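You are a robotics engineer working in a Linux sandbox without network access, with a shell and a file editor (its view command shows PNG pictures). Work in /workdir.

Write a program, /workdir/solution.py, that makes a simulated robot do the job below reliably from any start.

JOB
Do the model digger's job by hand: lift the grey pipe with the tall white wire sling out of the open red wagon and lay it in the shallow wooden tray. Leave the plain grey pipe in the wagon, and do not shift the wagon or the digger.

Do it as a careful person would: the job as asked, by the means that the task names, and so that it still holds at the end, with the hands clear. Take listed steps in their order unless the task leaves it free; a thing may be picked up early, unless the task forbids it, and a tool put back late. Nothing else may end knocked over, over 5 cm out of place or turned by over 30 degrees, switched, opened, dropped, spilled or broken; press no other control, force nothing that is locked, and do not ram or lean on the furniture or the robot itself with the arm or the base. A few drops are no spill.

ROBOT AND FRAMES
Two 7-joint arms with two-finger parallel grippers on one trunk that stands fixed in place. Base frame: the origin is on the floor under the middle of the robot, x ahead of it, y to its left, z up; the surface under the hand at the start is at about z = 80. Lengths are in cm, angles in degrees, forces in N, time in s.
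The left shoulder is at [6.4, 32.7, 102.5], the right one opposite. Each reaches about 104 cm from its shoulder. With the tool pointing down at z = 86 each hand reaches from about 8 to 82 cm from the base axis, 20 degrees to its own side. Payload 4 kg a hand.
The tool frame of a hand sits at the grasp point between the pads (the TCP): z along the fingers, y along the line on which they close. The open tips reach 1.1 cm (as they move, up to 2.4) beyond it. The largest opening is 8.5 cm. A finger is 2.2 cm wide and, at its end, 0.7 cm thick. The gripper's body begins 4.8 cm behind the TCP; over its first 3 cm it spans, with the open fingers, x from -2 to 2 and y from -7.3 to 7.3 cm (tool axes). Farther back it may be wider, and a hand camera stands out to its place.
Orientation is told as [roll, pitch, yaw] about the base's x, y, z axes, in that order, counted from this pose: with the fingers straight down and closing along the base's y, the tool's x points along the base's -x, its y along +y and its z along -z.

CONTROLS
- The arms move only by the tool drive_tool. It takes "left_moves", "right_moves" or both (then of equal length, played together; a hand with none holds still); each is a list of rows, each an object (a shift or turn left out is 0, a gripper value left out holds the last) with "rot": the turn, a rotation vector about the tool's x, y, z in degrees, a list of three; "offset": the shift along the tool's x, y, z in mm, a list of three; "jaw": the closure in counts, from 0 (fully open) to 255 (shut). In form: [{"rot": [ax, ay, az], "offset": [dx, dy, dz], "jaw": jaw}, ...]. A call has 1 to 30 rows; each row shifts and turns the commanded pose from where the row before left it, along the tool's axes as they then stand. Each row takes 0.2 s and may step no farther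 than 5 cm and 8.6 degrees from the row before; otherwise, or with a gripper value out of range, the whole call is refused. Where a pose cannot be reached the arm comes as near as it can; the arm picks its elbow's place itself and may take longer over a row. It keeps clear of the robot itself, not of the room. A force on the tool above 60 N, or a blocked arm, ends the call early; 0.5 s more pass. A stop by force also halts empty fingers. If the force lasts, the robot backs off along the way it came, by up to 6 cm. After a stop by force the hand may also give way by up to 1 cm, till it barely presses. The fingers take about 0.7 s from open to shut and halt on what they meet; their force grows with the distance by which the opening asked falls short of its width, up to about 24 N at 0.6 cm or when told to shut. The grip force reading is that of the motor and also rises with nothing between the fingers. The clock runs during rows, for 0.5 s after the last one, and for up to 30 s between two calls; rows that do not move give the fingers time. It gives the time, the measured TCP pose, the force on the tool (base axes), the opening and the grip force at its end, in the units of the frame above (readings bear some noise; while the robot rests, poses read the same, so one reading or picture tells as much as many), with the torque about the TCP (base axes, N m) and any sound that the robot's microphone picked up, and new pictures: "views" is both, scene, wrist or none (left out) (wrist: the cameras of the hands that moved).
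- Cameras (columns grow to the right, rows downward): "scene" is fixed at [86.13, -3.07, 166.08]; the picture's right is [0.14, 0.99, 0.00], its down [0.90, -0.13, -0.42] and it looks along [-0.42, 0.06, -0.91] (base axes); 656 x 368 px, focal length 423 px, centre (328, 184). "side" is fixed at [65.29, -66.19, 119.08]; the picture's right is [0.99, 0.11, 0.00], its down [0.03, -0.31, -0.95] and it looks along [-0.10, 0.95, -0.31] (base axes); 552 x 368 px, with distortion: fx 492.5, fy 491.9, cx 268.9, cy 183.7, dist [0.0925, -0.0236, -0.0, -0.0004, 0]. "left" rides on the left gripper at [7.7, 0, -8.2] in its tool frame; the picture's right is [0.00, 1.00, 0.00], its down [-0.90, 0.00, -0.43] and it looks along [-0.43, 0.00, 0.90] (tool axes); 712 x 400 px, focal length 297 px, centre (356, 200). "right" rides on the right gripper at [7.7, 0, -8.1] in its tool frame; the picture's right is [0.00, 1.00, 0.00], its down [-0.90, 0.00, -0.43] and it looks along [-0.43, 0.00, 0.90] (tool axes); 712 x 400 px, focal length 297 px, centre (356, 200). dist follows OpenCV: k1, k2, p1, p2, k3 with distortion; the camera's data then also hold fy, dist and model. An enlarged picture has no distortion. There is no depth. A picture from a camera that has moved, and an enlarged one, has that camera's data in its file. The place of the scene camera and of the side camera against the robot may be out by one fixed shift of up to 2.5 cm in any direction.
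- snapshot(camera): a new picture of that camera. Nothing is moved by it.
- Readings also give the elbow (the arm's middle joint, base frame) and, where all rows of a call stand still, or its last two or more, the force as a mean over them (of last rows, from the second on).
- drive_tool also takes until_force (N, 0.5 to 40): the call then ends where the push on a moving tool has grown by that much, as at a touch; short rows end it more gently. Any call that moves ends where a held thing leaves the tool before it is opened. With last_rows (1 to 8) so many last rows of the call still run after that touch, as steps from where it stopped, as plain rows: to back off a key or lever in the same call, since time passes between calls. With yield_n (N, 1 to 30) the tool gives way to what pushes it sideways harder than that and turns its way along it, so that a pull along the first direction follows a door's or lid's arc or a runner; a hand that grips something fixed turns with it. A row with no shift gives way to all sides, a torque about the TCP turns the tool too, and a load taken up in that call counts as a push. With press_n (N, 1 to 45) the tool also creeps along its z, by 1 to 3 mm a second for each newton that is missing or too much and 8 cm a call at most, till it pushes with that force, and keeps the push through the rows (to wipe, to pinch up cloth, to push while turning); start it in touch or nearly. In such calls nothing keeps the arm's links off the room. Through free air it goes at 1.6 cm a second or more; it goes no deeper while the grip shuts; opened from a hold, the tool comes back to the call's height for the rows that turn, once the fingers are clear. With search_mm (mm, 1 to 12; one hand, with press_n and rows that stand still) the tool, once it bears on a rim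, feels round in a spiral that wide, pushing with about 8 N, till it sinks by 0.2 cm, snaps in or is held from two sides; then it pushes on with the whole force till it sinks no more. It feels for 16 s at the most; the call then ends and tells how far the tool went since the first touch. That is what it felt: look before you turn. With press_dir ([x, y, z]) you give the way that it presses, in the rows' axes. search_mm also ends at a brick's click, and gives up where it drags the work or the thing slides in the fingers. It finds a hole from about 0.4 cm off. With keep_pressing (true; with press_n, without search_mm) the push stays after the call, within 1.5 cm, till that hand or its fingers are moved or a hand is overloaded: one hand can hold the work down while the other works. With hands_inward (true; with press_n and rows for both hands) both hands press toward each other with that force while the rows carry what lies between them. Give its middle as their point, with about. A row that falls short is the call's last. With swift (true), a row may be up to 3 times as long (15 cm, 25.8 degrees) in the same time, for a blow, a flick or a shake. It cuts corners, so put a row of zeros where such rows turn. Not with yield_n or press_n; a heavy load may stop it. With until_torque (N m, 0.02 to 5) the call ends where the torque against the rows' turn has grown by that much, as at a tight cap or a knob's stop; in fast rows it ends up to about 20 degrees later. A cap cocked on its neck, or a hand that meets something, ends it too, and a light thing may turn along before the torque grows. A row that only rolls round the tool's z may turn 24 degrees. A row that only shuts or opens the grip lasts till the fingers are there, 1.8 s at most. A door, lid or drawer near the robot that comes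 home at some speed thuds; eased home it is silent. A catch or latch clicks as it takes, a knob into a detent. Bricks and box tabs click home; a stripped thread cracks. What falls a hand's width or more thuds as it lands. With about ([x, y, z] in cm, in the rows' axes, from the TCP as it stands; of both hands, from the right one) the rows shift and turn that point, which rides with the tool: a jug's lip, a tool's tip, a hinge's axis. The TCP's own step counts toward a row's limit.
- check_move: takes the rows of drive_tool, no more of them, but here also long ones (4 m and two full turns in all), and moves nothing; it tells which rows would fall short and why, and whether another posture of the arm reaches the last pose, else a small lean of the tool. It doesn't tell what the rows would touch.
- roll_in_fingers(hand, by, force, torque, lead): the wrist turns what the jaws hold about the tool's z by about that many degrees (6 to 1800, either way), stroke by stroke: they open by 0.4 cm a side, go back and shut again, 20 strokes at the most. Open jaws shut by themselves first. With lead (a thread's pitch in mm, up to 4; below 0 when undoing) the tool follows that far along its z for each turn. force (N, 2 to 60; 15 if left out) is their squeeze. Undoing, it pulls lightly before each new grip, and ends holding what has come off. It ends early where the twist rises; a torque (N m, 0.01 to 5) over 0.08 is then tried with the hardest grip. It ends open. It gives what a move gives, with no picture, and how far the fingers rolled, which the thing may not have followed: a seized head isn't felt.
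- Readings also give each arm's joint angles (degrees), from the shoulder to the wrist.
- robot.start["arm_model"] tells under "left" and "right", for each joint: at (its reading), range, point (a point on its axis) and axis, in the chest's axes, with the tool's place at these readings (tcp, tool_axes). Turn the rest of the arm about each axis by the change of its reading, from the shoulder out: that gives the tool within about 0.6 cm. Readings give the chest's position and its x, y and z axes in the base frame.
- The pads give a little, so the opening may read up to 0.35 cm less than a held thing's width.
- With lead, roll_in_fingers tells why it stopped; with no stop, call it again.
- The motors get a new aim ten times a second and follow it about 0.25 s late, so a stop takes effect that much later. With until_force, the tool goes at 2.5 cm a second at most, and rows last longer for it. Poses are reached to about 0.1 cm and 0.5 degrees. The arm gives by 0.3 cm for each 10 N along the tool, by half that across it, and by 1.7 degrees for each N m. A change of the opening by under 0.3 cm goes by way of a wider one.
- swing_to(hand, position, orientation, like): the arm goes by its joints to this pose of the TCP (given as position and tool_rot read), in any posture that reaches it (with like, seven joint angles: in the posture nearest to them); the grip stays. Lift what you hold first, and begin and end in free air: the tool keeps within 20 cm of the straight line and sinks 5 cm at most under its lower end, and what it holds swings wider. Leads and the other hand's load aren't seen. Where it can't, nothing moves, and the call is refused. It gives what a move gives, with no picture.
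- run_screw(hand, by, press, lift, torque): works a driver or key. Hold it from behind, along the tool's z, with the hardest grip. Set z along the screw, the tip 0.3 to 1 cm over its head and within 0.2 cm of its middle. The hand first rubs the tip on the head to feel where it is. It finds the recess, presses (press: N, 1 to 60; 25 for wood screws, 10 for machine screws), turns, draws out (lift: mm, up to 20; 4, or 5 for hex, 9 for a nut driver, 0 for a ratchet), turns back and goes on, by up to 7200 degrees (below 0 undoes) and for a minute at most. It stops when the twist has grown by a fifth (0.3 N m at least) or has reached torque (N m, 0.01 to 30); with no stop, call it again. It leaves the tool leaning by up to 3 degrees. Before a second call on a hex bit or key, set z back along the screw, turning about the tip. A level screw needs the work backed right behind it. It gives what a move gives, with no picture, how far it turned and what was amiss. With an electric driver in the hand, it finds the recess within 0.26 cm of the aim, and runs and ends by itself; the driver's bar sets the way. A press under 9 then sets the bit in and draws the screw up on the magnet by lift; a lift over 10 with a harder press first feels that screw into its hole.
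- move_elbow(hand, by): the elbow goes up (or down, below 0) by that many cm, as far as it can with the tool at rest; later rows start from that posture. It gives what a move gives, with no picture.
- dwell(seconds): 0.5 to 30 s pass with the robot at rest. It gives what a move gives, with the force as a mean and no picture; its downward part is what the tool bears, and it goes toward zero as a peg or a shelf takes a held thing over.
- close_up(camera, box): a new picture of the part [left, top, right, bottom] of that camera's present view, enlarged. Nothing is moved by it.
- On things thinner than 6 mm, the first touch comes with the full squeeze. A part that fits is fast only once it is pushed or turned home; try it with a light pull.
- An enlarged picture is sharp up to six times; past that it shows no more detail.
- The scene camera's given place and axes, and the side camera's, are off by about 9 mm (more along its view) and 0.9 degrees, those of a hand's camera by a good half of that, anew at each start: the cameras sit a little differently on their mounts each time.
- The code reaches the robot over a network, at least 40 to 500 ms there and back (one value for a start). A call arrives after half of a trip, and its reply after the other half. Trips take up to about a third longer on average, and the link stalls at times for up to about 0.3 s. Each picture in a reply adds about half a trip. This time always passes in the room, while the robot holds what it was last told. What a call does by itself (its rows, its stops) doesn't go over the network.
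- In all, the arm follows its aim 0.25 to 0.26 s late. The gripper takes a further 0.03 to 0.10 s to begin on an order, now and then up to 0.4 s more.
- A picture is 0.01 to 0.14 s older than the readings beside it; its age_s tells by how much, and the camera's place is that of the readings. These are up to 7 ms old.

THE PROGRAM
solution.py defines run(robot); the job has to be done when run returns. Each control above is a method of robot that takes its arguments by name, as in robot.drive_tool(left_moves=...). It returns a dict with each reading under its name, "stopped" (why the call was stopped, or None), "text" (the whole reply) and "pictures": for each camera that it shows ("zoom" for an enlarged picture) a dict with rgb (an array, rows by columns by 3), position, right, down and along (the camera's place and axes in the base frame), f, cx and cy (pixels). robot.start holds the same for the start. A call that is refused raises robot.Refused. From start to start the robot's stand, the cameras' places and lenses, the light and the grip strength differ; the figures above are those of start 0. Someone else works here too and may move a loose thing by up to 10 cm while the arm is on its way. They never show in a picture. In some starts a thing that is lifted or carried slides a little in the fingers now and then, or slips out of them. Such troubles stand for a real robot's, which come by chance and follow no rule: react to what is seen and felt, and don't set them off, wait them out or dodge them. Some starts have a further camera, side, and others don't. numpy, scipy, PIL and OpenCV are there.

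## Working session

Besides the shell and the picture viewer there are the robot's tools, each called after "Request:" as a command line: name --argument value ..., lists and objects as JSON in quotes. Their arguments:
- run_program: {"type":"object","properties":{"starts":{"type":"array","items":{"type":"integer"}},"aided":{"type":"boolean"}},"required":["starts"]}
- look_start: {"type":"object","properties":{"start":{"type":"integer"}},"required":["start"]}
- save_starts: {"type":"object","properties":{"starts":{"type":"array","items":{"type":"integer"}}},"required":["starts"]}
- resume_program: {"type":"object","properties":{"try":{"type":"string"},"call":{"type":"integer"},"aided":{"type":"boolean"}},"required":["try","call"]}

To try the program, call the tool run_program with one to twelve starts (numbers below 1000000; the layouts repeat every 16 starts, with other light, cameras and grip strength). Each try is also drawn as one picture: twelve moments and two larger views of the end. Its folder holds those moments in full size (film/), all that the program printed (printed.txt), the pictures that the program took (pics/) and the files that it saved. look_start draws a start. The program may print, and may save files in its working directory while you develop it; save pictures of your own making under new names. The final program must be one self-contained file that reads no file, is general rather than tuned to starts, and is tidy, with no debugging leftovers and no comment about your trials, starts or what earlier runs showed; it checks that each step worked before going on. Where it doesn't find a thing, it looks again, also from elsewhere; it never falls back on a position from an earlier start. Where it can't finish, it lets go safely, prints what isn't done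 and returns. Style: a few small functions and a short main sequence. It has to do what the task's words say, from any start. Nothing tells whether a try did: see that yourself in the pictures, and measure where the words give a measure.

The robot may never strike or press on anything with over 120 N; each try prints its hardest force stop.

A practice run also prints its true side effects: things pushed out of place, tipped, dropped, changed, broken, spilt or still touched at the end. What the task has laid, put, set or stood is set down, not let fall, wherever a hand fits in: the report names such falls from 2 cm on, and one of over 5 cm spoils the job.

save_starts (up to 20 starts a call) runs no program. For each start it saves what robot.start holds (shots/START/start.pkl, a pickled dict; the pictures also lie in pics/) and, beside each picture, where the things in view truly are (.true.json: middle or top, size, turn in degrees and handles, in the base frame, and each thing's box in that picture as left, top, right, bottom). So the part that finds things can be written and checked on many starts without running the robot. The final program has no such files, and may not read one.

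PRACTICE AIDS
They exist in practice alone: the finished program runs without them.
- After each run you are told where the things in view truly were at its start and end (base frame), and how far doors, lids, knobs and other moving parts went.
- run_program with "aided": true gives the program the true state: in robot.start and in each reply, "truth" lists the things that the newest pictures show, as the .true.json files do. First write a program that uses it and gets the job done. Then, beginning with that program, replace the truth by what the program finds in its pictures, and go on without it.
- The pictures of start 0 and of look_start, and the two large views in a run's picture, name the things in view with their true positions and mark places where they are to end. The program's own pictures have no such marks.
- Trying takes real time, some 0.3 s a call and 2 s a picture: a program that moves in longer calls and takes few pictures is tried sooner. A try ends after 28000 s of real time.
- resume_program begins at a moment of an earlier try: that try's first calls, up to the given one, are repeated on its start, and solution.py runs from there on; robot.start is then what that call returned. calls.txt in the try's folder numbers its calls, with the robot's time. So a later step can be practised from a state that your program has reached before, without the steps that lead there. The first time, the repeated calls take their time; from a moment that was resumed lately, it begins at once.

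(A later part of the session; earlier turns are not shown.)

View /workdir/work/m_scene0.png

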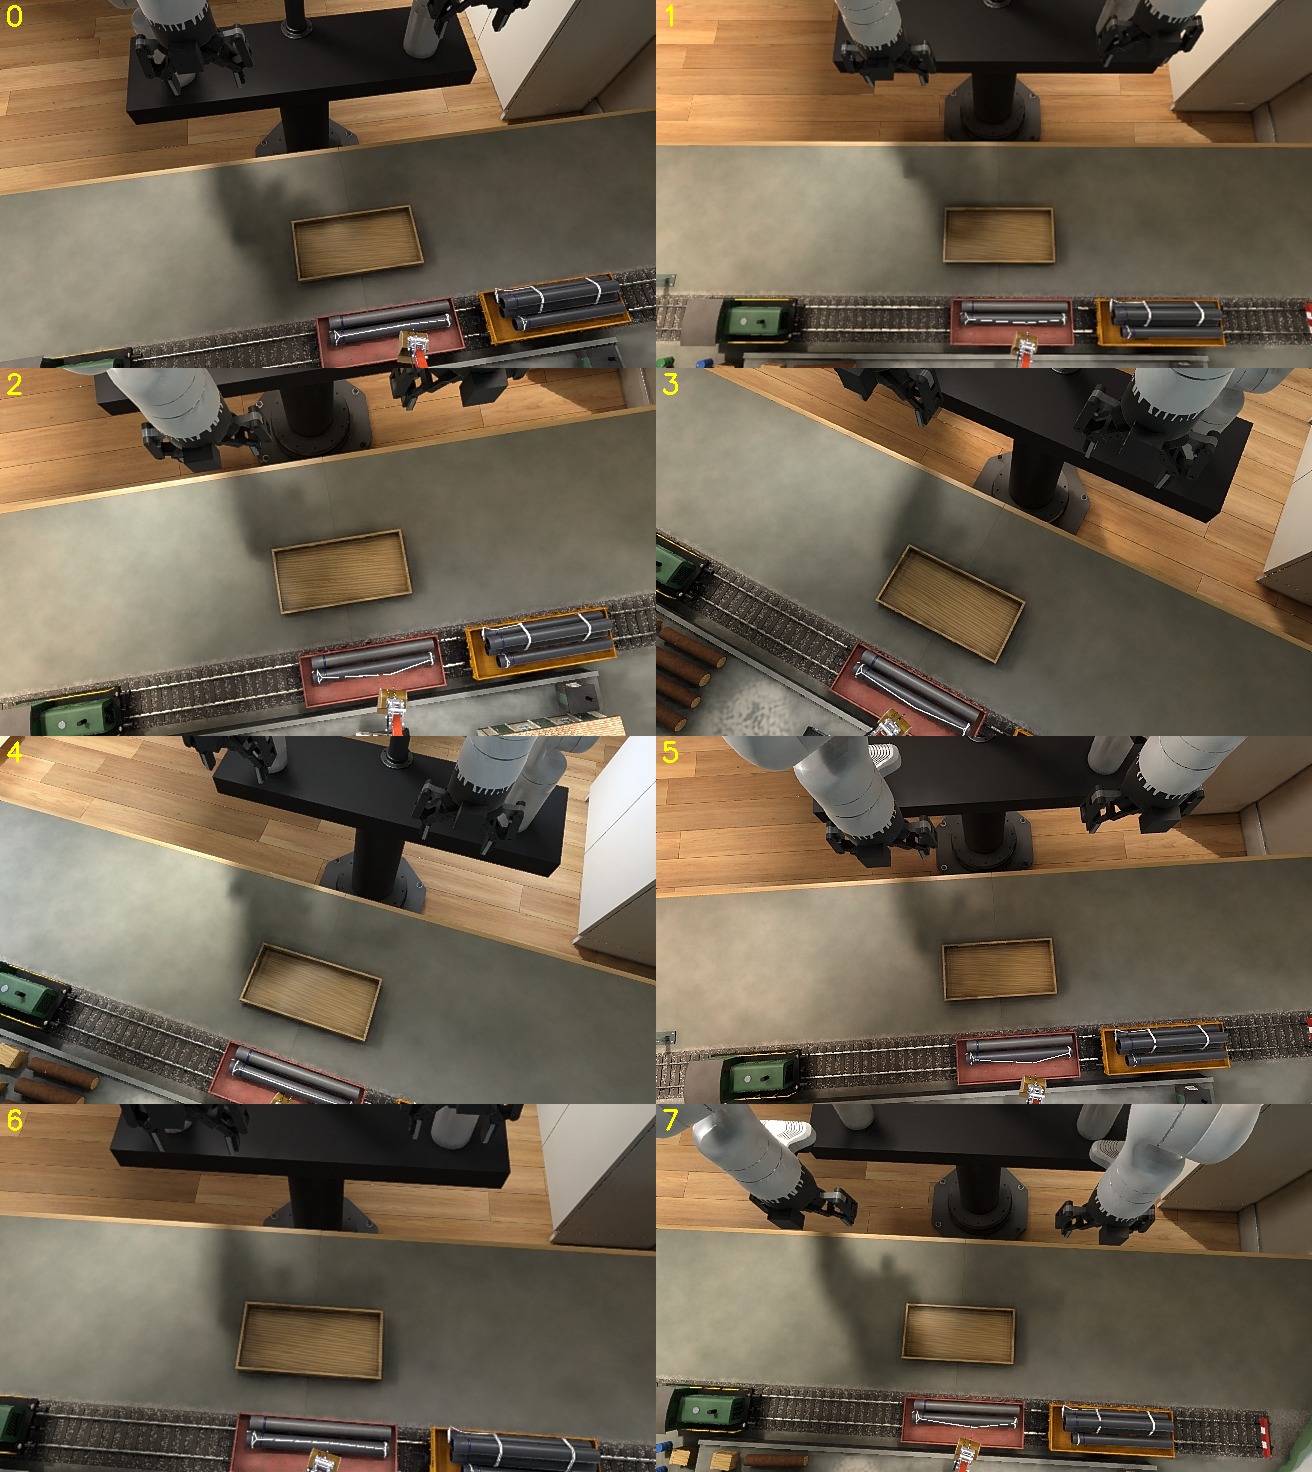

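View /workdir/work/m_scene1.png

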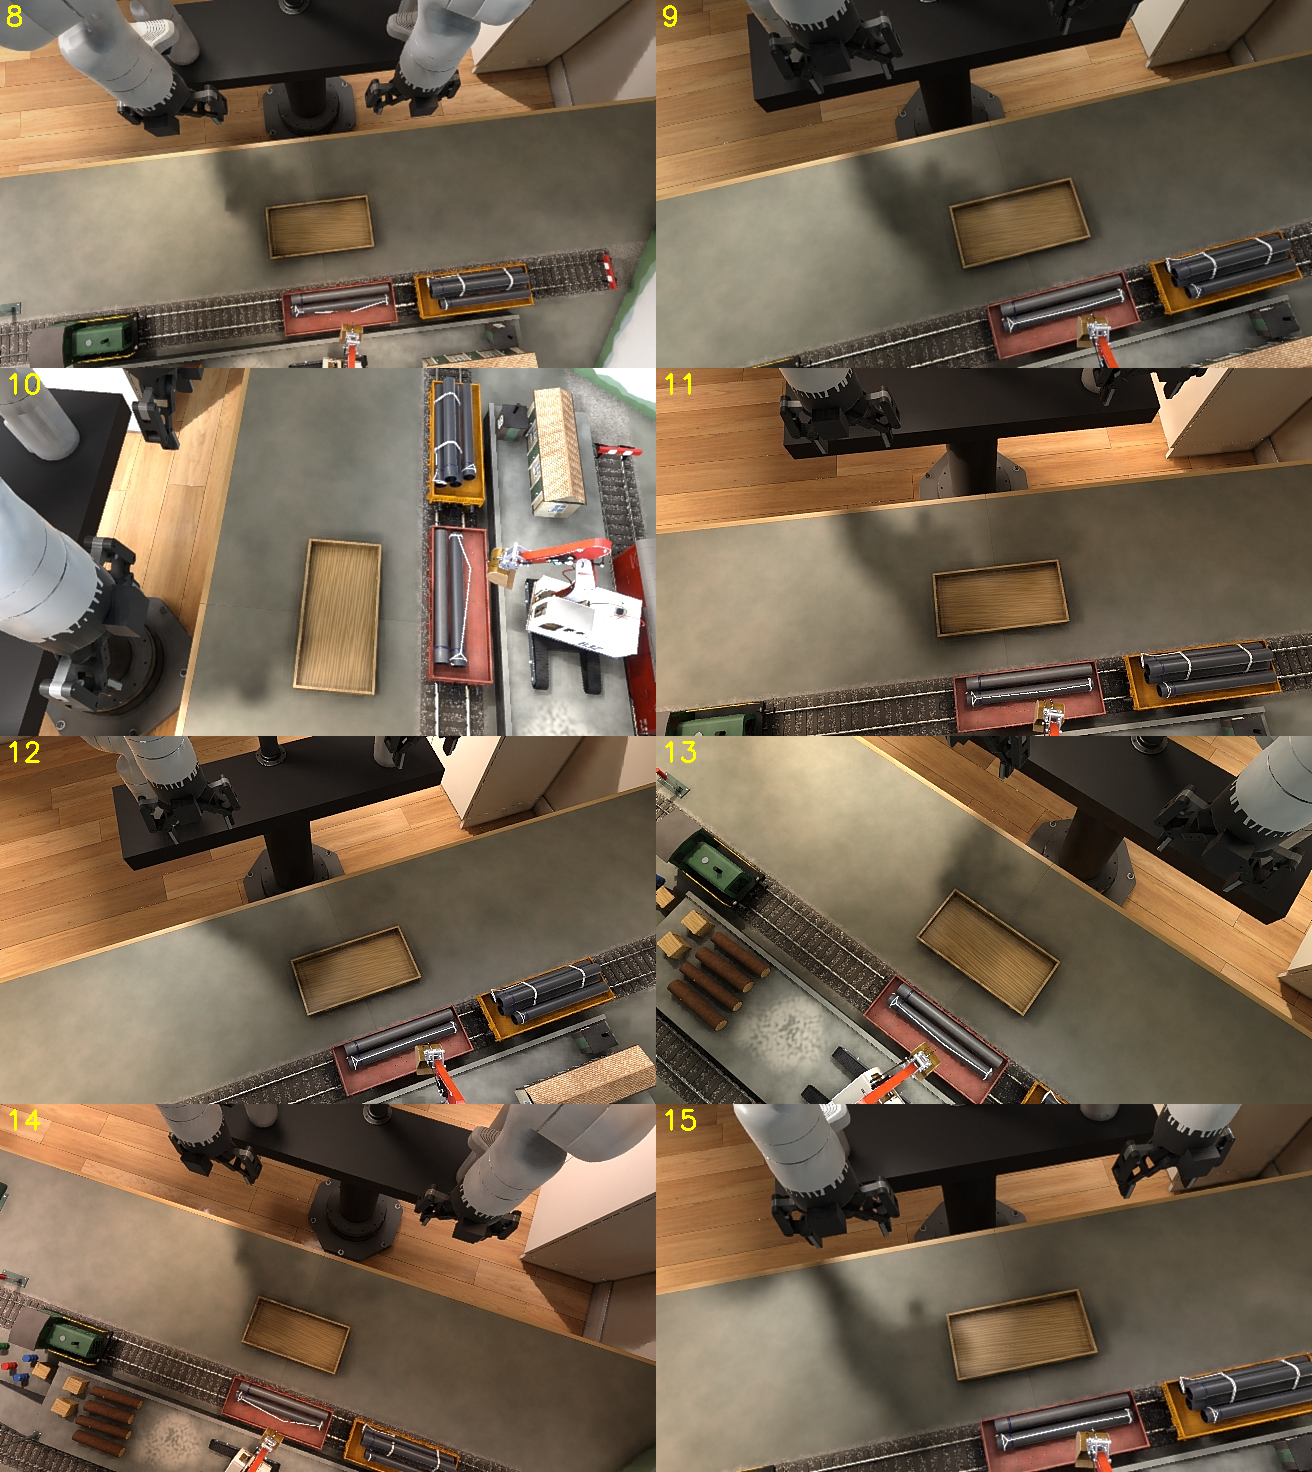

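View /workdir/work/m_side0.png

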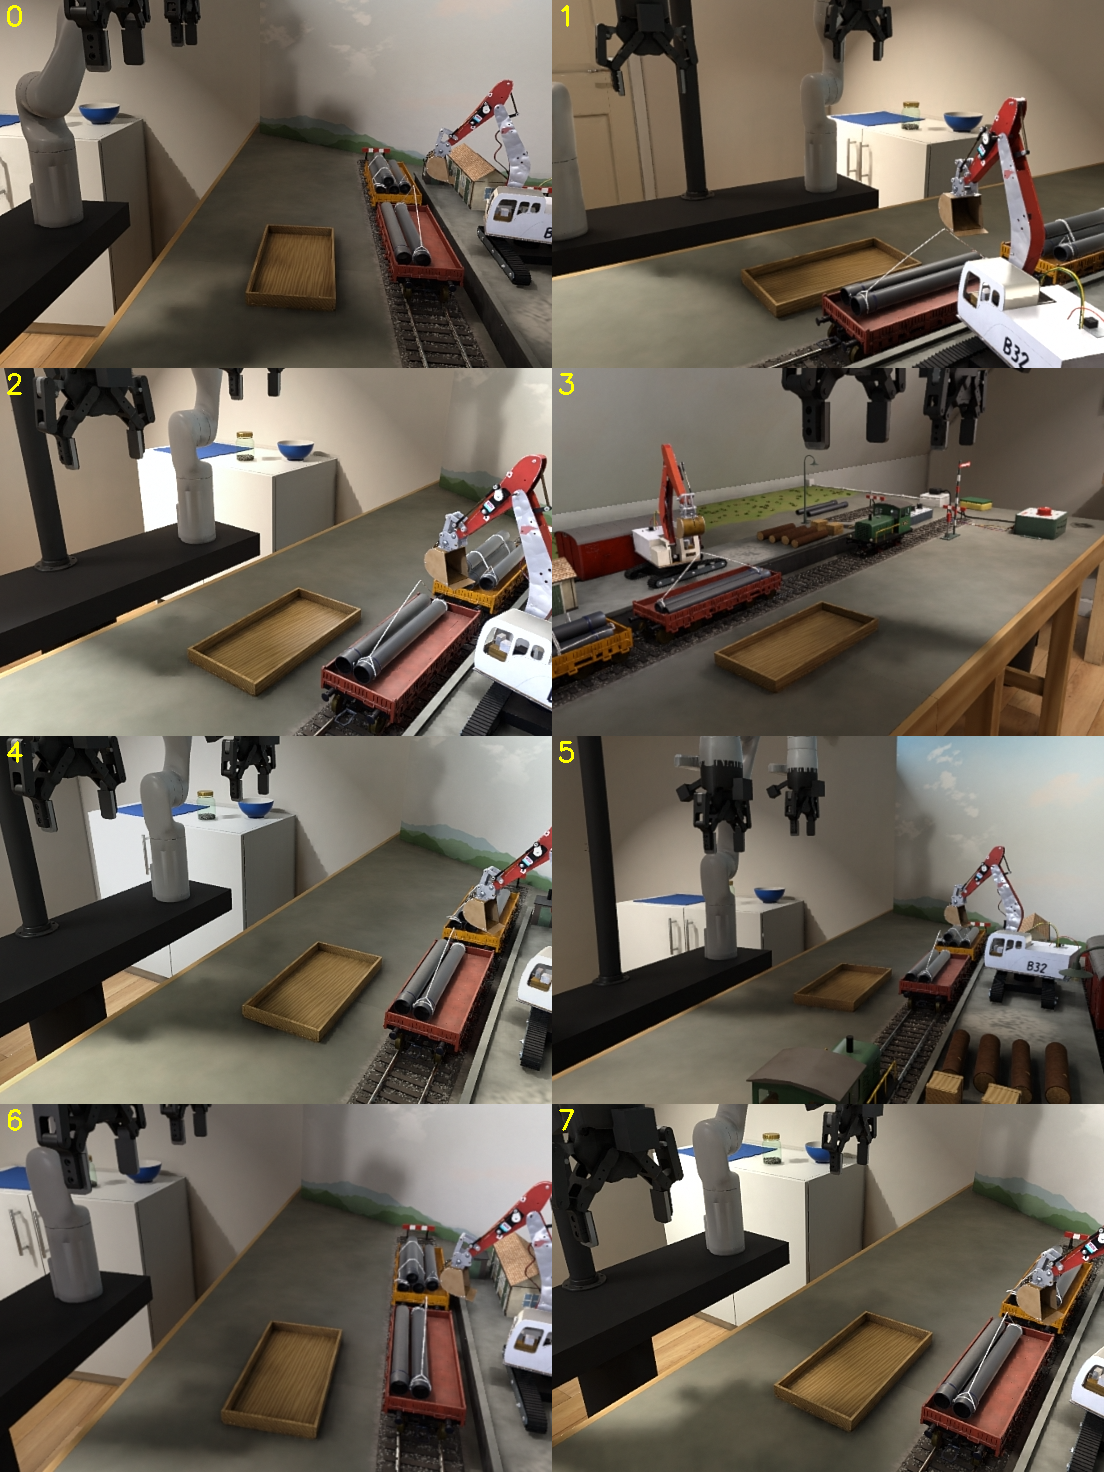

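```bash
cd /workdir; python3 -c "
import pickle, json
for i in range(16):
    seen={}
    for c in ['scene','left','right','side']:
        for t in json.load(open(f'shots/{i}/pics/000_{c}.true.json'))['things']:
            t.pop('box',None)
            seen[(t['name'],'top' in t)]=t
    print(i)
    for t in seen.values(): print('   ',t)
"
```

```text
0
    {'name': 'pipe with the wire sling', 'centre': [78.9, 7.7, 89.2], 'size': [21.5, 2.3, 8.1], 'yaw': -90.0, 'tilt': 0, 'foot_top_z': [85.1, 93.2]}
    {'name': 'pipe tray', 'top': [61.0, 5.0, 80.3], 'size': [23.8, 11.2], 'yaw': -90.0}
    {'name': 'pipe tray', 'centre': [61.0, 5.0, 81.0], 'size': [25.0, 12.4, 2.0], 'yaw': -90.0, 'tilt': 0, 'foot_top_z': [80.0, 82.0]}
1
    {'name': 'pipe with the wire sling', 'centre': [83.9, 2.7, 89.2], 'size': [21.5, 2.3, 8.1], 'yaw': -90.0, 'tilt': 0, 'foot_top_z': [85.1, 93.2]}
    {'name': 'pipe tray', 'top': [66.0, 0.0, 80.3], 'size': [23.8, 11.2], 'yaw': -90.0}
    {'name': 'pipe tray', 'centre': [66.0, 0.0, 81.0], 'size': [25.0, 12.4, 2.0], 'yaw': -90.0, 'tilt': 0, 'foot_top_z': [80.0, 82.0]}
2
    {'name': 'pipe with the wire sling', 'centre': [78.9, 2.7, 89.2], 'size': [21.5, 2.3, 8.1], 'yaw': -90.0, 'tilt': 0, 'foot_top_z': [85.1, 93.2]}
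    {'name': 'pipe tray', 'top': [61.0, 0.0, 80.3], 'size': [23.8, 11.2], 'yaw': -90.0}
    {'name': 'pipe tray', 'centre': [61.0, 0.0, 81.0], 'size': [25.0, 12.4, 2.0], 'yaw': -90.0, 'tilt': 0, 'foot_top_z': [80.0, 82.0]}
    {'name': 'bucket link', 'centre': [82.0, 4.0, 101.2], 'moves': 'turns', 'axis': [0.24, 0.97, 0.0], 'pivot': [82.2, 3.9, 102.3], 'now': 0.0, 'shut_open': [0.0, 80.0]}
    {'name': 'grey pipe', 'centre': [76.5, 2.9, 86.3], 'size': [21.5, 2.3, 2.2], 'yaw': -90.0, 'tilt': 0, 'foot_top_z': [85.1, 87.4]}
    {'name': 'bucket rocker', 'centre': [83.2, 3.7, 101.9], 'moves': 'turns', 'axis': [0.24, 0.97, 0.0], 'pivot': [84.2, 3.4, 101.4], 'now': -0.0, 'shut_open': [0.0, 80.0]}
    {'name': 'red wagon coupling loop', 'centre': [79.4, -12.2, 83.3], 'moves': 'turns', 'axis': [-1.0, 0.0, 0.0], 'pivot': [79.4, -10.7, 83.3], 'now': -0.0, 'shut_open': [0.0, 50.0]}
    {'name': 'digger coupler', 'centre': [82.7, 3.9, 99.6], 'moves': 'turns', 'axis': [0.24, 0.97, 0.0], 'pivot': [83.2, 3.7, 100.3], 'now': -0.0, 'shut_open': [0.0, 22.0]}
    {'name': 'brown digger bucket', 'centre': [83.1, 3.7, 96.9], 'size': [4.9, 5.7, 3.9], 'yaw': -117.0, 'tilt': 160, 'foot_top_z': [93.9, 99.9]}
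    {'name': 'red wagon first wheelset', 'centre': [79.4, -9.1, 82.3], 'moves': 'turns', 'axis': [1.0, 0.0, 0.0], 'pivot': [79.4, -9.1, 82.3], 'now': 0.0, 'shut_open': [0.0, 360.0]}
    {'name': 'servo push rod', 'centre': [85.1, 1.8, 104.3], 'moves': 'turns', 'axis': [0.24, 0.97, 0.0], 'pivot': [87.3, 2.7, 106.7], 'now': 0.0, 'shut_open': [0.0, 80.0]}
    {'name': 'red wagon second wheelset', 'centre': [79.4, -3.8, 82.3], 'moves': 'turns', 'axis': [1.0, 0.0, 0.0], 'pivot': [79.4, -3.8, 82.3], 'now': 0.0, 'shut_open': [0.0, 360.0]}
3
    {'name': 'pipe with the wire sling', 'centre': [78.9, 7.7, 89.2], 'size': [21.5, 2.3, 8.1], 'yaw': -90.0, 'tilt': 0, 'foot_top_z': [85.1, 93.2]}
    {'name': 'pipe tray', 'top': [61.0, 5.0, 80.3], 'size': [23.8, 11.2], 'yaw': -90.0}
    {'name': 'pipe tray', 'centre': [61.0, 5.0, 81.0], 'size': [25.0, 12.4, 2.0], 'yaw': -90.0, 'tilt': 0, 'foot_top_z': [80.0, 82.0]}
    {'name': 'lifting hook', 'centre': [80.8, 9.3, 98.3], 'moves': 'turns', 'axis': [0.24, 0.97, 0.0], 'pivot': [81.5, 9.1, 99.2], 'now': -0.0, 'shut_open': [0.0, 70.0]}
    {'name': 'bucket link', 'centre': [82.0, 9.0, 101.2], 'moves': 'turns', 'axis': [0.24, 0.97, 0.0], 'pivot': [82.2, 8.9, 102.3], 'now': 0.0, 'shut_open': [0.0, 80.0]}
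    {'name': 'bucket rocker', 'centre': [83.2, 8.7, 101.9], 'moves': 'turns', 'axis': [0.24, 0.97, 0.0], 'pivot': [84.2, 8.4, 101.4], 'now': -0.0, 'shut_open': [0.0, 80.0]}
    {'name': 'digger coupler', 'centre': [82.7, 8.9, 99.6], 'moves': 'turns', 'axis': [0.24, 0.97, 0.0], 'pivot': [83.2, 8.7, 100.3], 'now': -0.0, 'shut_open': [0.0, 22.0]}
    {'name': 'servo push rod', 'centre': [85.1, 6.8, 104.3], 'moves': 'turns', 'axis': [0.24, 0.97, 0.0], 'pivot': [87.3, 7.7, 106.7], 'now': 0.0, 'shut_open': [0.0, 80.0]}
    {'name': 'grey pipe', 'centre': [76.5, 7.9, 86.3], 'size': [21.5, 2.3, 2.2], 'yaw': -90.0, 'tilt': 0, 'foot_top_z': [85.1, 87.4]}
    {'name': 'brown digger bucket', 'centre': [83.1, 8.7, 96.9], 'size': [4.9, 5.7, 3.9], 'yaw': -117.0, 'tilt': 160, 'foot_top_z': [93.9, 99.9]}
    {'name': 'red wagon coupling loop', 'centre': [79.4, -7.2, 83.3], 'moves': 'turns', 'axis': [-1.0, 0.0, 0.0], 'pivot': [79.4, -5.7, 83.3], 'now': -0.0, 'shut_open': [0.0, 50.0]}
4
    {'name': 'pipe with the wire sling', 'centre': [83.9, 2.7, 89.2], 'size': [21.5, 2.3, 8.1], 'yaw': -90.0, 'tilt': 0, 'foot_top_z': [85.1, 93.2]}
    {'name': 'pipe tray', 'top': [66.0, 0.0, 80.3], 'size': [23.8, 11.2], 'yaw': -90.0}
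    {'name': 'pipe tray', 'centre': [66.0, 0.0, 81.0], 'size': [25.0, 12.4, 2.0], 'yaw': -90.0, 'tilt': 0, 'foot_top_z': [80.0, 82.0]}
5
    {'name': 'pipe with the wire sling', 'centre': [78.9, 2.7, 89.2], 'size': [21.5, 2.3, 8.1], 'yaw': -90.0, 'tilt': 0, 'foot_top_z': [85.1, 93.2]}
    {'name': 'pipe tray', 'top': [61.0, 0.0, 80.3], 'size': [23.8, 11.2], 'yaw': -90.0}
    {'name': 'pipe tray', 'centre': [61.0, 0.0, 81.0], 'size': [25.0, 12.4, 2.0], 'yaw': -90.0, 'tilt': 0, 'foot_top_z': [80.0, 82.0]}
    {'name': 'bucket link', 'centre': [82.0, 4.1, 101.2], 'moves': 'turns', 'axis': [0.24, 0.97, 0.0], 'pivot': [82.2, 4.0, 102.3], 'now': 0.0, 'shut_open': [0.0, 80.0]}
6
    {'name': 'pipe with the wire sling', 'centre': [78.9, 7.7, 89.2], 'size': [21.5, 2.3, 8.1], 'yaw': -90.0, 'tilt': 0, 'foot_top_z': [85.1, 93.2]}
    {'name': 'pipe tray', 'top': [61.0, 5.0, 80.3], 'size': [23.8, 11.2], 'yaw': -90.0}
    {'name': 'pipe tray', 'centre': [61.0, 5.0, 81.0], 'size': [25.0, 12.4, 2.0], 'yaw': -90.0, 'tilt': 0, 'foot_top_z': [80.0, 82.0]}
    {'name': 'lifting hook', 'centre': [80.8, 9.3, 98.3], 'moves': 'turns', 'axis': [0.24, 0.97, 0.0], 'pivot': [81.5, 9.1, 99.2], 'now': -0.0, 'shut_open': [0.0, 70.0]}
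    {'name': 'bucket link', 'centre': [82.0, 9.0, 101.2], 'moves': 'turns', 'axis': [0.24, 0.97, 0.0], 'pivot': [82.2, 8.9, 102.3], 'now': 0.0, 'shut_open': [0.0, 80.0]}
    {'name': 'bucket rocker', 'centre': [83.2, 8.7, 101.9], 'moves': 'turns', 'axis': [0.24, 0.97, 0.0], 'pivot': [84.2, 8.4, 101.4], 'now': -0.0, 'shut_open': [0.0, 80.0]}
    {'name': 'digger coupler', 'centre': [82.7, 8.9, 99.6], 'moves': 'turns', 'axis': [0.24, 0.97, 0.0], 'pivot': [83.2, 8.7, 100.3], 'now': -0.0, 'shut_open': [0.0, 22.0]}
    {'name': 'servo push rod', 'centre': [85.1, 6.8, 104.3], 'moves': 'turns', 'axis': [0.24, 0.97, 0.0], 'pivot': [87.3, 7.7, 106.7], 'now': 0.0, 'shut_open': [0.0, 80.0]}
    {'name': 'brown digger bucket', 'centre': [83.1, 8.7, 96.9], 'size': [4.9, 5.7, 3.9], 'yaw': -117.0, 'tilt': 160, 'foot_top_z': [93.9, 99.9]}
    {'name': 'grey pipe', 'centre': [76.5, 7.9, 86.3], 'size': [21.5, 2.3, 2.2], 'yaw': -90.0, 'tilt': 0, 'foot_top_z': [85.1, 87.4]}
7
    {'name': 'pipe with the wire sling', 'centre': [83.9, 2.7, 89.2], 'size': [21.5, 2.3, 8.1], 'yaw': -90.0, 'tilt': 0, 'foot_top_z': [85.1, 93.2]}
    {'name': 'pipe tray', 'top': [66.0, 0.0, 80.3], 'size': [23.8, 11.2], 'yaw': -90.0}
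    {'name': 'pipe tray', 'centre': [66.0, 0.0, 81.0], 'size': [25.0, 12.4, 2.0], 'yaw': -90.0, 'tilt': 0, 'foot_top_z': [80.0, 82.0]}
    {'name': 'tied bundle of pipes', 'centre': [82.7, 33.3, 87.2], 'size': [21.5, 4.9, 4.1], 'yaw': -90.0, 'tilt': 0, 'foot_top_z': [85.1, 89.2]}
    {'name': 'yellow wagon', 'centre': [84.4, 32.8, 84.0], 'size': [28.5, 9.5, 4.7], 'yaw': -90.0, 'tilt': 0, 'foot_top_z': [81.6, 86.3]}
    {'name': 'yellow wagon coupling loop', 'centre': [84.4, 18.1, 83.3], 'moves': 'turns', 'axis': [-1.0, 0.0, 0.0], 'pivot': [84.4, 19.6, 83.3], 'now': -0.0, 'shut_open': [0.0, 50.0]}
    {'name': 'yellow wagon second wheelset', 'centre': [84.4, 26.5, 82.3], 'moves': 'turns', 'axis': [1.0, 0.0, 0.0], 'pivot': [84.4, 26.5, 82.3], 'now': -0.0, 'shut_open': [0.0, 360.0]}
    {'name': 'yellow wagon first wheelset', 'centre': [84.4, 21.2, 82.3], 'moves': 'turns', 'axis': [1.0, 0.0, 0.0], 'pivot': [84.4, 21.2, 82.3], 'now': -0.0, 'shut_open': [0.0, 360.0]}
    {'name': 'lifting hook', 'centre': [85.8, 4.3, 98.3], 'moves': 'turns', 'axis': [0.24, 0.97, 0.0], 'pivot': [86.5, 4.1, 99.2], 'now': -0.0, 'shut_open': [0.0, 70.0]}
    {'name': 'pipe with the small wire loop', 'centre': [86.3, 34.5, 87.1], 'size': [20.0, 2.4, 3.9], 'yaw': -90.0, 'tilt': 0, 'foot_top_z': [85.1, 89.1]}
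    {'name': 'grey pipe', 'centre': [81.5, 2.9, 86.3], 'size': [21.5, 2.3, 2.2], 'yaw': -90.0, 'tilt': 0, 'foot_top_z': [85.1, 87.4]}
    {'name': 'red wagon fourth wheelset', 'centre': [84.4, 13.8, 82.3], 'moves': 'turns', 'axis': [1.0, 0.0, 0.0], 'pivot': [84.4, 13.8, 82.3], 'now': 0.0, 'shut_open': [0.0, 360.0]}
    {'name': 'red wagon coupling loop', 'centre': [84.4, -12.2, 83.3], 'moves': 'turns', 'axis': [-1.0, 0.0, 0.0], 'pivot': [84.4, -10.7, 83.3], 'now': -0.0, 'shut_open': [0.0, 50.0]}
    {'name': 'bucket link', 'centre': [87.0, 4.0, 101.2], 'moves': 'turns', 'axis': [0.24, 0.97, 0.0], 'pivot': [87.2, 3.9, 102.3], 'now': 0.0, 'shut_open': [0.0, 80.0]}
    {'name': 'brown digger bucket', 'centre': [88.1, 3.7, 96.9], 'size': [4.9, 5.7, 3.9], 'yaw': -117.0, 'tilt': 160, 'foot_top_z': [93.9, 99.9]}
    {'name': 'digger coupler', 'centre': [87.7, 3.9, 99.6], 'moves': 'turns', 'axis': [0.24, 0.97, 0.0], 'pivot': [88.2, 3.7, 100.3], 'now': -0.0, 'shut_open': [0.0, 22.0]}
8
    {'name': 'pipe with the wire sling', 'centre': [78.9, 2.7, 89.2], 'size': [21.5, 2.3, 8.1], 'yaw': -90.0, 'tilt': 0, 'foot_top_z': [85.1, 93.2]}
    {'name': 'pipe tray', 'top': [61.0, 0.0, 80.3], 'size': [23.8, 11.2], 'yaw': -90.0}
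    {'name': 'pipe tray', 'centre': [61.0, 0.0, 81.0], 'size': [25.0, 12.4, 2.0], 'yaw': -90.0, 'tilt': 0, 'foot_top_z': [80.0, 82.0]}
    {'name': 'bucket link', 'centre': [82.0, 4.0, 101.2], 'moves': 'turns', 'axis': [0.24, 0.97, 0.0], 'pivot': [82.2, 3.9, 102.3], 'now': 0.0, 'shut_open': [0.0, 80.0]}
    {'name': 'grey pipe', 'centre': [76.5, 2.9, 86.3], 'size': [21.5, 2.3, 2.2], 'yaw': -90.0, 'tilt': 0, 'foot_top_z': [85.1, 87.4]}
    {'name': 'tied bundle of pipes', 'centre': [77.7, 33.3, 87.2], 'size': [21.5, 4.9, 4.1], 'yaw': -90.0, 'tilt': 0, 'foot_top_z': [85.1, 89.2]}
    {'name': 'digger coupler', 'centre': [82.7, 3.9, 99.6], 'moves': 'turns', 'axis': [0.24, 0.97, 0.0], 'pivot': [83.2, 3.7, 100.3], 'now': -0.0, 'shut_open': [0.0, 22.0]}
    {'name': 'brown digger bucket', 'centre': [83.1, 3.7, 96.9], 'size': [4.9, 5.7, 3.9], 'yaw': -117.0, 'tilt': 160, 'foot_top_z': [93.9, 99.9]}
    {'name': 'bucket rocker', 'centre': [83.2, 3.7, 101.9], 'moves': 'turns', 'axis': [0.24, 0.97, 0.0], 'pivot': [84.2, 3.4, 101.4], 'now': -0.0, 'shut_open': [0.0, 80.0]}
    {'name': 'yellow wagon coupling loop', 'centre': [79.4, 18.1, 83.3], 'moves': 'turns', 'axis': [-1.0, 0.0, 0.0], 'pivot': [79.4, 19.6, 83.3], 'now': -0.0, 'shut_open': [0.0, 50.0]}
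    {'name': 'yellow wagon first wheelset', 'centre': [79.4, 21.2, 82.3], 'moves': 'turns', 'axis': [1.0, 0.0, 0.0], 'pivot': [79.4, 21.2, 82.3], 'now': -0.0, 'shut_open': [0.0, 360.0]}
    {'name': 'red wagon fourth wheelset', 'centre': [79.4, 13.8, 82.3], 'moves': 'turns', 'axis': [1.0, 0.0, 0.0], 'pivot': [79.4, 13.8, 82.3], 'now': 0.0, 'shut_open': [0.0, 360.0]}
9
    {'name': 'pipe with the wire sling', 'centre': [78.9, 7.7, 89.2], 'size': [21.5, 2.3, 8.1], 'yaw': -90.0, 'tilt': 0, 'foot_top_z': [85.1, 93.2]}
    {'name': 'pipe tray', 'top': [61.0, 5.0, 80.3], 'size': [23.8, 11.2], 'yaw': -90.0}
    {'name': 'pipe tray', 'centre': [61.0, 5.0, 81.0], 'size': [25.0, 12.4, 2.0], 'yaw': -90.0, 'tilt': 0, 'foot_top_z': [80.0, 82.0]}
    {'name': 'lifting hook', 'centre': [80.8, 9.3, 98.3], 'moves': 'turns', 'axis': [0.24, 0.97, 0.0], 'pivot': [81.5, 9.1, 99.2], 'now': -0.0, 'shut_open': [0.0, 70.0]}
    {'name': 'bucket link', 'centre': [82.0, 9.0, 101.2], 'moves': 'turns', 'axis': [0.24, 0.97, 0.0], 'pivot': [82.2, 8.9, 102.3], 'now': 0.0, 'shut_open': [0.0, 80.0]}
    {'name': 'bucket rocker', 'centre': [83.2, 8.7, 101.9], 'moves': 'turns', 'axis': [0.24, 0.97, 0.0], 'pivot': [84.2, 8.4, 101.4], 'now': -0.0, 'shut_open': [0.0, 80.0]}
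    {'name': 'digger coupler', 'centre': [82.7, 8.9, 99.6], 'moves': 'turns', 'axis': [0.24, 0.97, 0.0], 'pivot': [83.2, 8.7, 100.3], 'now': -0.0, 'shut_open': [0.0, 22.0]}
    {'name': 'brown digger bucket', 'centre': [83.1, 8.7, 96.9], 'size': [4.9, 5.7, 3.9], 'yaw': -117.0, 'tilt': 160, 'foot_top_z': [93.9, 99.9]}
10
    {'name': 'pipe with the wire sling', 'centre': [83.9, 2.7, 89.2], 'size': [21.5, 2.3, 8.1], 'yaw': -90.0, 'tilt': 0, 'foot_top_z': [85.1, 93.2]}
    {'name': 'pipe tray', 'top': [66.0, 0.0, 80.3], 'size': [23.8, 11.2], 'yaw': -90.0}
    {'name': 'pipe tray', 'centre': [66.0, 0.0, 81.0], 'size': [25.0, 12.4, 2.0], 'yaw': -90.0, 'tilt': 0, 'foot_top_z': [80.0, 82.0]}
11
    {'name': 'pipe with the wire sling', 'centre': [78.9, 2.7, 89.2], 'size': [21.5, 2.3, 8.1], 'yaw': -90.0, 'tilt': 0, 'foot_top_z': [85.1, 93.2]}
    {'name': 'pipe tray', 'top': [61.0, 0.0, 80.3], 'size': [23.8, 11.2], 'yaw': -90.0}
    {'name': 'pipe tray', 'centre': [61.0, 0.0, 81.0], 'size': [25.0, 12.4, 2.0], 'yaw': -90.0, 'tilt': 0, 'foot_top_z': [80.0, 82.0]}
12
    {'name': 'pipe with the wire sling', 'centre': [83.9, 2.7, 89.2], 'size': [21.5, 2.3, 8.1], 'yaw': -90.0, 'tilt': 0, 'foot_top_z': [85.1, 93.2]}
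    {'name': 'pipe tray', 'top': [66.0, 0.0, 80.3], 'size': [23.8, 11.2], 'yaw': -90.0}
    {'name': 'pipe tray', 'centre': [66.0, 0.0, 81.0], 'size': [25.0, 12.4, 2.0], 'yaw': -90.0, 'tilt': 0, 'foot_top_z': [80.0, 82.0]}
13
    {'name': 'pipe with the wire sling', 'centre': [78.9, 2.7, 89.2], 'size': [21.5, 2.3, 8.1], 'yaw': -90.0, 'tilt': 0, 'foot_top_z': [85.1, 93.2]}
    {'name': 'pipe tray', 'top': [61.0, 0.0, 80.3], 'size': [23.8, 11.2], 'yaw': -90.0}
    {'name': 'pipe tray', 'centre': [61.0, 0.0, 81.0], 'size': [25.0, 12.4, 2.0], 'yaw': -90.0, 'tilt': 0, 'foot_top_z': [80.0, 82.0]}
    {'name': 'bucket link', 'centre': [82.0, 4.0, 101.2], 'moves': 'turns', 'axis': [0.24, 0.97, 0.0], 'pivot': [82.2, 3.9, 102.3], 'now': 0.0, 'shut_open': [0.0, 80.0]}
    {'name': 'grey pipe', 'centre': [76.5, 2.9, 86.3], 'size': [21.5, 2.3, 2.2], 'yaw': -90.0, 'tilt': 0, 'foot_top_z': [85.1, 87.4]}
    {'name': 'bucket rocker', 'centre': [83.2, 3.7, 101.9], 'moves': 'turns', 'axis': [0.24, 0.97, 0.0], 'pivot': [84.2, 3.4, 101.4], 'now': -0.0, 'shut_open': [0.0, 80.0]}
    {'name': 'digger coupler', 'centre': [82.7, 3.9, 99.6], 'moves': 'turns', 'axis': [0.24, 0.97, 0.0], 'pivot': [83.2, 3.7, 100.3], 'now': -0.0, 'shut_open': [0.0, 22.0]}
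    {'name': 'red wagon coupling loop', 'centre': [79.4, -12.2, 83.3], 'moves': 'turns', 'axis': [-1.0, 0.0, 0.0], 'pivot': [79.4, -10.7, 83.3], 'now': -0.0, 'shut_open': [0.0, 50.0]}
    {'name': 'brown digger bucket', 'centre': [83.1, 3.7, 96.9], 'size': [4.9, 5.7, 3.9], 'yaw': -117.0, 'tilt': 160, 'foot_top_z': [93.9, 99.9]}
    {'name': 'servo push rod', 'centre': [85.1, 1.8, 104.3], 'moves': 'turns', 'axis': [0.24, 0.97, 0.0], 'pivot': [87.3, 2.7, 106.7], 'now': 0.0, 'shut_open': [0.0, 80.0]}
14
    {'name': 'pipe with the wire sling', 'centre': [83.9, 2.7, 89.2], 'size': [21.5, 2.3, 8.1], 'yaw': -90.0, 'tilt': 0, 'foot_top_z': [85.1, 93.2]}
    {'name': 'pipe tray', 'top': [66.0, 0.0, 80.3], 'size': [23.8, 11.2], 'yaw': -90.0}
    {'name': 'pipe tray', 'centre': [66.0, 0.0, 81.0], 'size': [25.0, 12.4, 2.0], 'yaw': -90.0, 'tilt': 0, 'foot_top_z': [80.0, 82.0]}
15
    {'name': 'pipe with the wire sling', 'centre': [78.9, 2.7, 89.2], 'size': [21.5, 2.3, 8.1], 'yaw': -90.0, 'tilt': 0, 'foot_top_z': [85.1, 93.2]}
    {'name': 'pipe tray', 'top': [61.0, 0.0, 80.3], 'size': [23.8, 11.2], 'yaw': -90.0}
    {'name': 'pipe tray', 'centre': [61.0, 0.0, 81.0], 'size': [25.0, 12.4, 2.0], 'yaw': -90.0, 'tilt': 0, 'foot_top_z': [80.0, 82.0]}
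    {'name': 'tied bundle of pipes', 'centre': [77.7, 33.3, 87.2], 'size': [21.5, 4.9, 4.1], 'yaw': -90.0, 'tilt': 0, 'foot_top_z': [85.1, 89.2]}
    {'name': 'lifting hook', 'centre': [80.8, 4.3, 98.3], 'moves': 'turns', 'axis': [0.24, 0.97, 0.0], 'pivot': [81.5, 4.1, 99.2], 'now': -0.0, 'shut_open': [0.0, 70.0]}
    {'name': 'bucket link', 'centre': [82.0, 4.0, 101.2], 'moves': 'turns', 'axis': [0.24, 0.97, 0.0], 'pivot': [82.2, 3.9, 102.3], 'now': 0.0, 'shut_open': [0.0, 80.0]}
    {'name': 'yellow wagon coupling loop', 'centre': [79.4, 18.1, 83.3], 'moves': 'turns', 'axis': [-1.0, 0.0, 0.0], 'pivot': [79.4, 19.6, 83.3], 'now': -0.0, 'shut_open': [0.0, 50.0]}
    {'name': 'yellow wagon first wheelset', 'centre': [79.4, 21.2, 82.3], 'moves': 'turns', 'axis': [1.0, 0.0, 0.0], 'pivot': [79.4, 21.2, 82.3], 'now': -0.0, 'shut_open': [0.0, 360.0]}
    {'name': 'digger coupler', 'centre': [82.7, 3.9, 99.6], 'moves': 'turns', 'axis': [0.24, 0.97, 0.0], 'pivot': [83.2, 3.7, 100.3], 'now': -0.0, 'shut_open': [0.0, 22.0]}
    {'name': 'grey pipe', 'centre': [76.5, 2.9, 86.3], 'size': [21.5, 2.3, 2.2], 'yaw': -90.0, 'tilt': 0, 'foot_top_z': [85.1, 87.4]}
    {'name': 'brown digger bucket', 'centre': [83.1, 3.7, 96.9], 'size': [4.9, 5.7, 3.9], 'yaw': -117.0, 'tilt': 160, 'foot_top_z': [93.9, 99.9]}
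    {'name': 'yellow wagon second wheelset', 'centre': [79.4, 26.5, 82.3], 'moves': 'turns', 'axis': [1.0, 0.0, 0.0], 'pivot': [79.4, 26.5, 82.3], 'now': -0.0, 'shut_open': [0.0, 360.0]}
    {'name': 'bucket rocker', 'centre': [83.2, 3.7, 101.9], 'moves': 'turns', 'axis': [0.24, 0.97, 0.0], 'pivot': [84.2, 3.4, 101.4], 'now': -0.0, 'shut_open': [0.0, 80.0]}
    {'name': 'yellow wagon', 'centre': [79.4, 32.8, 84.0], 'size': [28.5, 9.5, 4.7], 'yaw': -90.0, 'tilt': 0, 'foot_top_z': [81.6, 86.3]}
    {'name': 'red wagon fourth wheelset', 'centre': [79.4, 13.8, 82.3], 'moves': 'turns', 'axis': [1.0, 0.0, 0.0], 'pivot': [79.4, 13.8, 82.3], 'now': 0.0, 'shut_open': [0.0, 360.0]}
    {'name': 'pipe with the small wire loop', 'centre': [81.3, 34.5, 87.1], 'size': [20.0, 2.4, 3.9], 'yaw': -90.0, 'tilt': 0, 'foot_top_z': [85.1, 89.1]}
```

```bash
cd /workdir; cat > work/base.py <<'EOF'
import numpy as np, cv2, pickle, time
from scipy.spatial.transform import Rotation as Rot
DOWN = np.diag([-1.0, 1.0, -1.0])
def unit(v):
    v=np.asarray(v,float); return v/np.linalg.norm(v)
def pose(r, hand):
    return np.array(r[hand+'_position'],float), Rot.from_euler('xyz', r[hand+'_tool_rot'], degrees=True).as_matrix() @ DOWN
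def rpy(R):
    return Rot.from_matrix(R @ DOWN).as_euler('xyz', degrees=True).tolist()
def frame(z, xhint):
    z=unit(z); x=unit(np.asarray(xhint,float)-z*np.dot(xhint,z)); return np.column_stack([x,np.cross(z,x),z])
def rows_to(p0,R0,p1,R1,step=3.0,turn=7.0,jaw=None):
    rv=Rot.from_matrix(R0.T@R1).as_rotvec()
    n=int(max(1,np.ceil(np.linalg.norm(p1-p0)/step),np.ceil(np.degrees(np.linalg.norm(rv))/turn)))
    rows=[]; R=R0
    for i in range(n):
        row={'offset':(R.T@(p1-p0)*10/n).tolist(),'rot':np.degrees(rv/n).tolist()}
        if jaw is not None: row['jaw']=jaw
        rows.append(row); R=R@Rot.from_rotvec(rv/n).as_matrix()
    return rows
class Arm:
    def __init__(s,robot,hand): s.robot=robot; s.hand=hand; s.last=robot.start
    def go(s,p,R,step=3.0,jaw=None,**kw):
        p0,R0=pose(s.last,s.hand); rows=rows_to(p0,R0,np.array(p,float),R,step,jaw=jaw)
        for i in range(0,len(rows),30):
            s.last=s.robot.drive_tool(**{s.hand+'_moves':rows[i:i+30]},**kw)
            if s.last['stopped']: break
        p1,R1=pose(s.last,s.hand)
        print('go',s.hand,np.round(p,2),'err',np.round(p1-p,2),'ang',round(np.degrees(Rot.from_matrix(R1.T@R).magnitude()),2),s.last['stopped'],s.last[s.hand+'_joint angles'],'F',s.last[s.hand+'_ft_force'],'open',s.last[s.hand+'_opening'])
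        return s.last
    def jaw(s,j,n=1):
        s.last=s.robot.drive_tool(**{s.hand+'_moves':[{'jaw':j}]*n}); print('jaw',j,s.last[s.hand+'_opening'],s.last[s.hand+'_finger_force'],s.last[s.hand+'_ft_force'],s.last[s.hand+'_torque']); return s.last
def project(c,P):
    d=np.asarray(P,float)-c['position']; z=d@c['along']
    return np.stack([c['cx']+c['f']*(d@c['right'])/z, c['cy']+c['f']*(d@c['down'])/z],-1)
def truth(r,name):
    t=r['truth']
    if isinstance(t,dict): t=t.get('things',t)
    return [x for x in t if x['name']==name and 'centre' in x][0]
EOF
cat work/base.py > solution.py; cat >> solution.py <<'EOF'
def run(robot):
    print(robot.start['truth'])
    c=np.array(truth(robot.start,'pipe with the wire sling')['centre'])
    a=Arm(robot,'right')
    robot.close_up(camera='side',box=[350,100,552,300])
    R=frame([0.707,0,-0.707],[-1,0,0])
    a.go([c[0]-22,c[1]-8,104],R)
    a.go([c[0]-14,c[1],98],R)
    r=robot.snapshot(camera='right'); print(r['text'])
    r=robot.close_up(camera='right',box=[200,100,512,300]); print(r['text']); print({k:v for k,v in r['pictures']['zoom'].items() if k!='rgb'})
    r=robot.close_up(camera='right',box=[296,180,416,280]); print({k:v for k,v in r['pictures']['zoom'].items() if k!='rgb'})
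    r=robot.close_up(camera='right',box=[0,0,712,400]); print({k:v for k,v in r['pictures']['zoom'].items() if k!='rgb'}, r['pictures']['zoom']['rgb'].shape)
    for j in [0,60,120,160,180,200,220,255]:
        a.jaw(j)
    robot.snapshot(camera='right')
    robot.snapshot(camera='side')
    a.jaw(190)
    robot.snapshot(camera='right')
    print(a.last['text'])
EOF
```

```text
(no output)
```

Request:
run_program --starts '[0]' --aided true

```text
start 0: the program ran to its end; ended at 18 s after 19 calls; force stops 0; side effects: none; picture: runs/002_start0/film.png
truly, at the start (base frame, cm): pipe with the wire sling middle [78.9, 7.7, 89.2], turned -90.0 degrees; pipe tray top [61.0, 5.0, 80.3], turned -90.0 degrees; pipe tray middle [61.0, 5.0, 81.0], turned -90.0 degrees
truly, at the end (base frame, cm): pipe with the wire sling middle [78.9, 7.7, 89.2], turned -90.0 degrees; pipe tray top [61.0, 5.0, 80.3], turned -90.0 degrees; lifting hook middle [80.8, 9.3, 98.3], turned to -0.0 degrees (shut 0.0, open 70.0); grey pipe middle [76.5, 7.9, 86.3], turned -90.0 degrees; brown digger bucket middle [83.1, 8.7, 96.9], turned -117.0 degrees; bucket link middle [82.0, 9.0, 101.2], turned to 0.0 degrees (shut 0.0, open 80.0); digger coupler middle [82.7, 8.9, 99.6], turned to -0.0 degrees (shut 0.0, open 22.0); pipe tray middle [61.0, 5.0, 81.0], turned -90.0 degrees; bucket rocker middle [83.2, 8.7, 101.9], turned to -0.0 degrees (shut 0.0, open 80.0); red wagon middle [79.4, 7.5, 84.0], turned -90.0 degrees; servo push rod middle [85.1, 6.8, 104.3], turned to 0.0 degrees (shut 0.0, open 80.0); red wagon third wheelset middle [79.4, 13.6, 82.3], turned to 0.0 degrees (shut 0.0, open 360.0); red wagon second wheelset middle [79.4, 1.2, 82.3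], turned to 0.0 degrees (shut 0.0, open 360.0); digger stick middle [87.1, 7.7, 105.3], turned to -0.0 degrees (shut 0.0, open 28.0); servo horn middle [87.1, 6.4, 106.1], turned to -0.0 degrees (shut 0.0, open 80.0); red wagon fourth wheelset middle [79.4, 18.8, 82.3], turned to 0.0 degrees (shut 0.0, open 360.0)
truly, parts that move: lifting hook turns from 0 (shut) to 70 (open) degrees: -0 at the start, -0 to -0 on the way, -0 at the end; bucket link turns from 0 (shut) to 80 (open) degrees: 0 at the start, 0 to 0 on the way, 0 at the end; digger coupler turns from 0 (shut) to 22 (open) degrees: -0 at the start, -0 to -0 on the way, -0 at the end; bucket rocker turns from 0 (shut) to 80 (open) degrees: -0 at the start, -0 to -0 on the way, -0 at the end; servo push rod turns from 0 (shut) to 80 (open) degrees: 0 at the start, 0 to 0 on the way, 0 at the end; servo horn turns from 0 (shut) to 80 (open) degrees: -0 at the start, -0 to -0 on the way, -0 at the end; red wagon second wheelset turns from 0 (shut) to 360 (open) degrees: 0 at the start, 0 to 0 on the way, 0 at the end; red wagon coupling loop turns from 0 (shut) to 50 (open) degrees: -0 at the start, -0 to -0 on the way, -0 at the end
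, {'name': 'pipe tray', 'centre': [61.0, 5.0, 81.0], 'size': [25.0, 12.4, 2.0], 'yaw': -90.0, 'tilt': 0, 'foot_top_z': [80.0, 82.0]}]
go right [ 56.9  -0.3 104. ] err [ 0.15 -0.18 -0.05] ang 0.18 None [33.1, 24.6, -21.2, 95.9, 63.4, 47.7, 89.9] F [-0.2, -1.0, -0.5] open 8.54
go right [64.9  7.7 98. ] err [-0.06  0.25  0.13] ang 0.13 None [37.5, 42.1, -19.0, 76.4, 66.0, 49.7, 91.6] F [-0.9, -0.7, 0.6] open 8.54
taken
2.00 times; it has an f, cx and cy of its own
{'position': array([53.52,  7.89, 98.35]), 'right': array([5.e-04, 1.e+00, 6.e-04]), 'down': array([ 3.343e-01, -7.000e-04,  9.424e-01]), 'along': array([ 9.424e-01, -2.000e-04, -3.343e-01]), 'f': 593.1, 'cx': 356.0, 'cy': 200.0, 'age_s': 0.037}
{'position': array([53.51,  7.9 , 98.37]), 'right': array([3.e-04, 1.e+00, 9.e-04]), 'down': array([ 3.342e-01, -9.000e-04,  9.425e-01]), 'along': array([ 9.425e-01,  1.000e-04, -3.342e-01]), 'f': 1186.2, 'cx': 356.0, 'cy': 80.0, 'age_s': 0.016}
{'position': array([53.52,  7.9 , 98.38]), 'right': array([3.e-04, 1.e+00, 9.e-04]), 'down': array([ 3.342e-01, -9.000e-04,  9.425e-01]), 'along': array([ 9.425e-01,  1.000e-04, -3.342e-01]), 'f': 296.6, 'cx': 356.0, 'cy': 200.0, 'age_s': 0.027} (400, 712, 3)
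jaw 0 8.54 0.0 [0.2, 0.0, 0.0] [0.02, 0.0, -0.01]
jaw 60 6.52 0.1 [0.3, 0.1, 0.0] [0.02, -0.02, 0.0]
jaw 120 4.51 0.0 [0.1, -0.6, 1.0] [0.0, -0.03, 0.01]
jaw 160 3.21 0.2 [-1.0, -0.8, -0.3] [0.0, 0.0, 0.0]
jaw 180 2.52 0.0 [0.3, 0.2, 1.1] [0.03, -0.03, 0.03]
jaw 200 1.79 0.1 [-0.6, 0.5, 0.2] [-0.02, -0.01, -0.02]
jaw 220 1.21 0.0 [0.4, 0.0, 0.1] [0.0, 0.04, 0.01]
jaw 255 0.0 18.8 [0.7, 1.0, -0.4] [0.02, 0.01, 0.01]
jaw 190 2.22 0.1 [0.3, -0.6, -0.4] [0.0, -0.02, 0.01]
t: 17.6
left_position: [38.69, 24.93, 114.5]
left_tool_rot: [0.0, -0.1, 0.0]
left_ft_force: [-0.2, 1.2, 0.1]
left_mean force: [0.04, 0.12, 0.35]
left_torque: [0.03, 0.01, 0.01]
left_opening: 8.53
left_finger_force: 0.2
left_joint angles: [127.4, -30.7, 73.0, 86.8, 29.9, 101.3, 129.5]
left_elbow: [19.45, 49.2, 138.85]
right_position: [64.81, 7.88, 98.15]
right_tool_rot: [0.2, -45.0, -0.1]
right_ft_force: [0.3, -0.6, -0.4]
right_mean force: [0.17, -0.12, -0.09]
right_torque: [0.0, -0.02, 0.01]
right_opening: 2.22
right_finger_force: 0.1
right_joint angles: [37.4, 42.0, -19.0, 76.7, 66.2, 49.4, 91.4]
right_elbow: [28.78, -16.34, 133.72]
right joints allow a turn about the tool's z of: [350.0, -80.0]
chest position: [-0.01, -0.01, 102.48]
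chest axes: [[1.0, 0.0, 0.0], [0.0, 1.0, 0.0], [0.0, 0.0, 1.0]]
```

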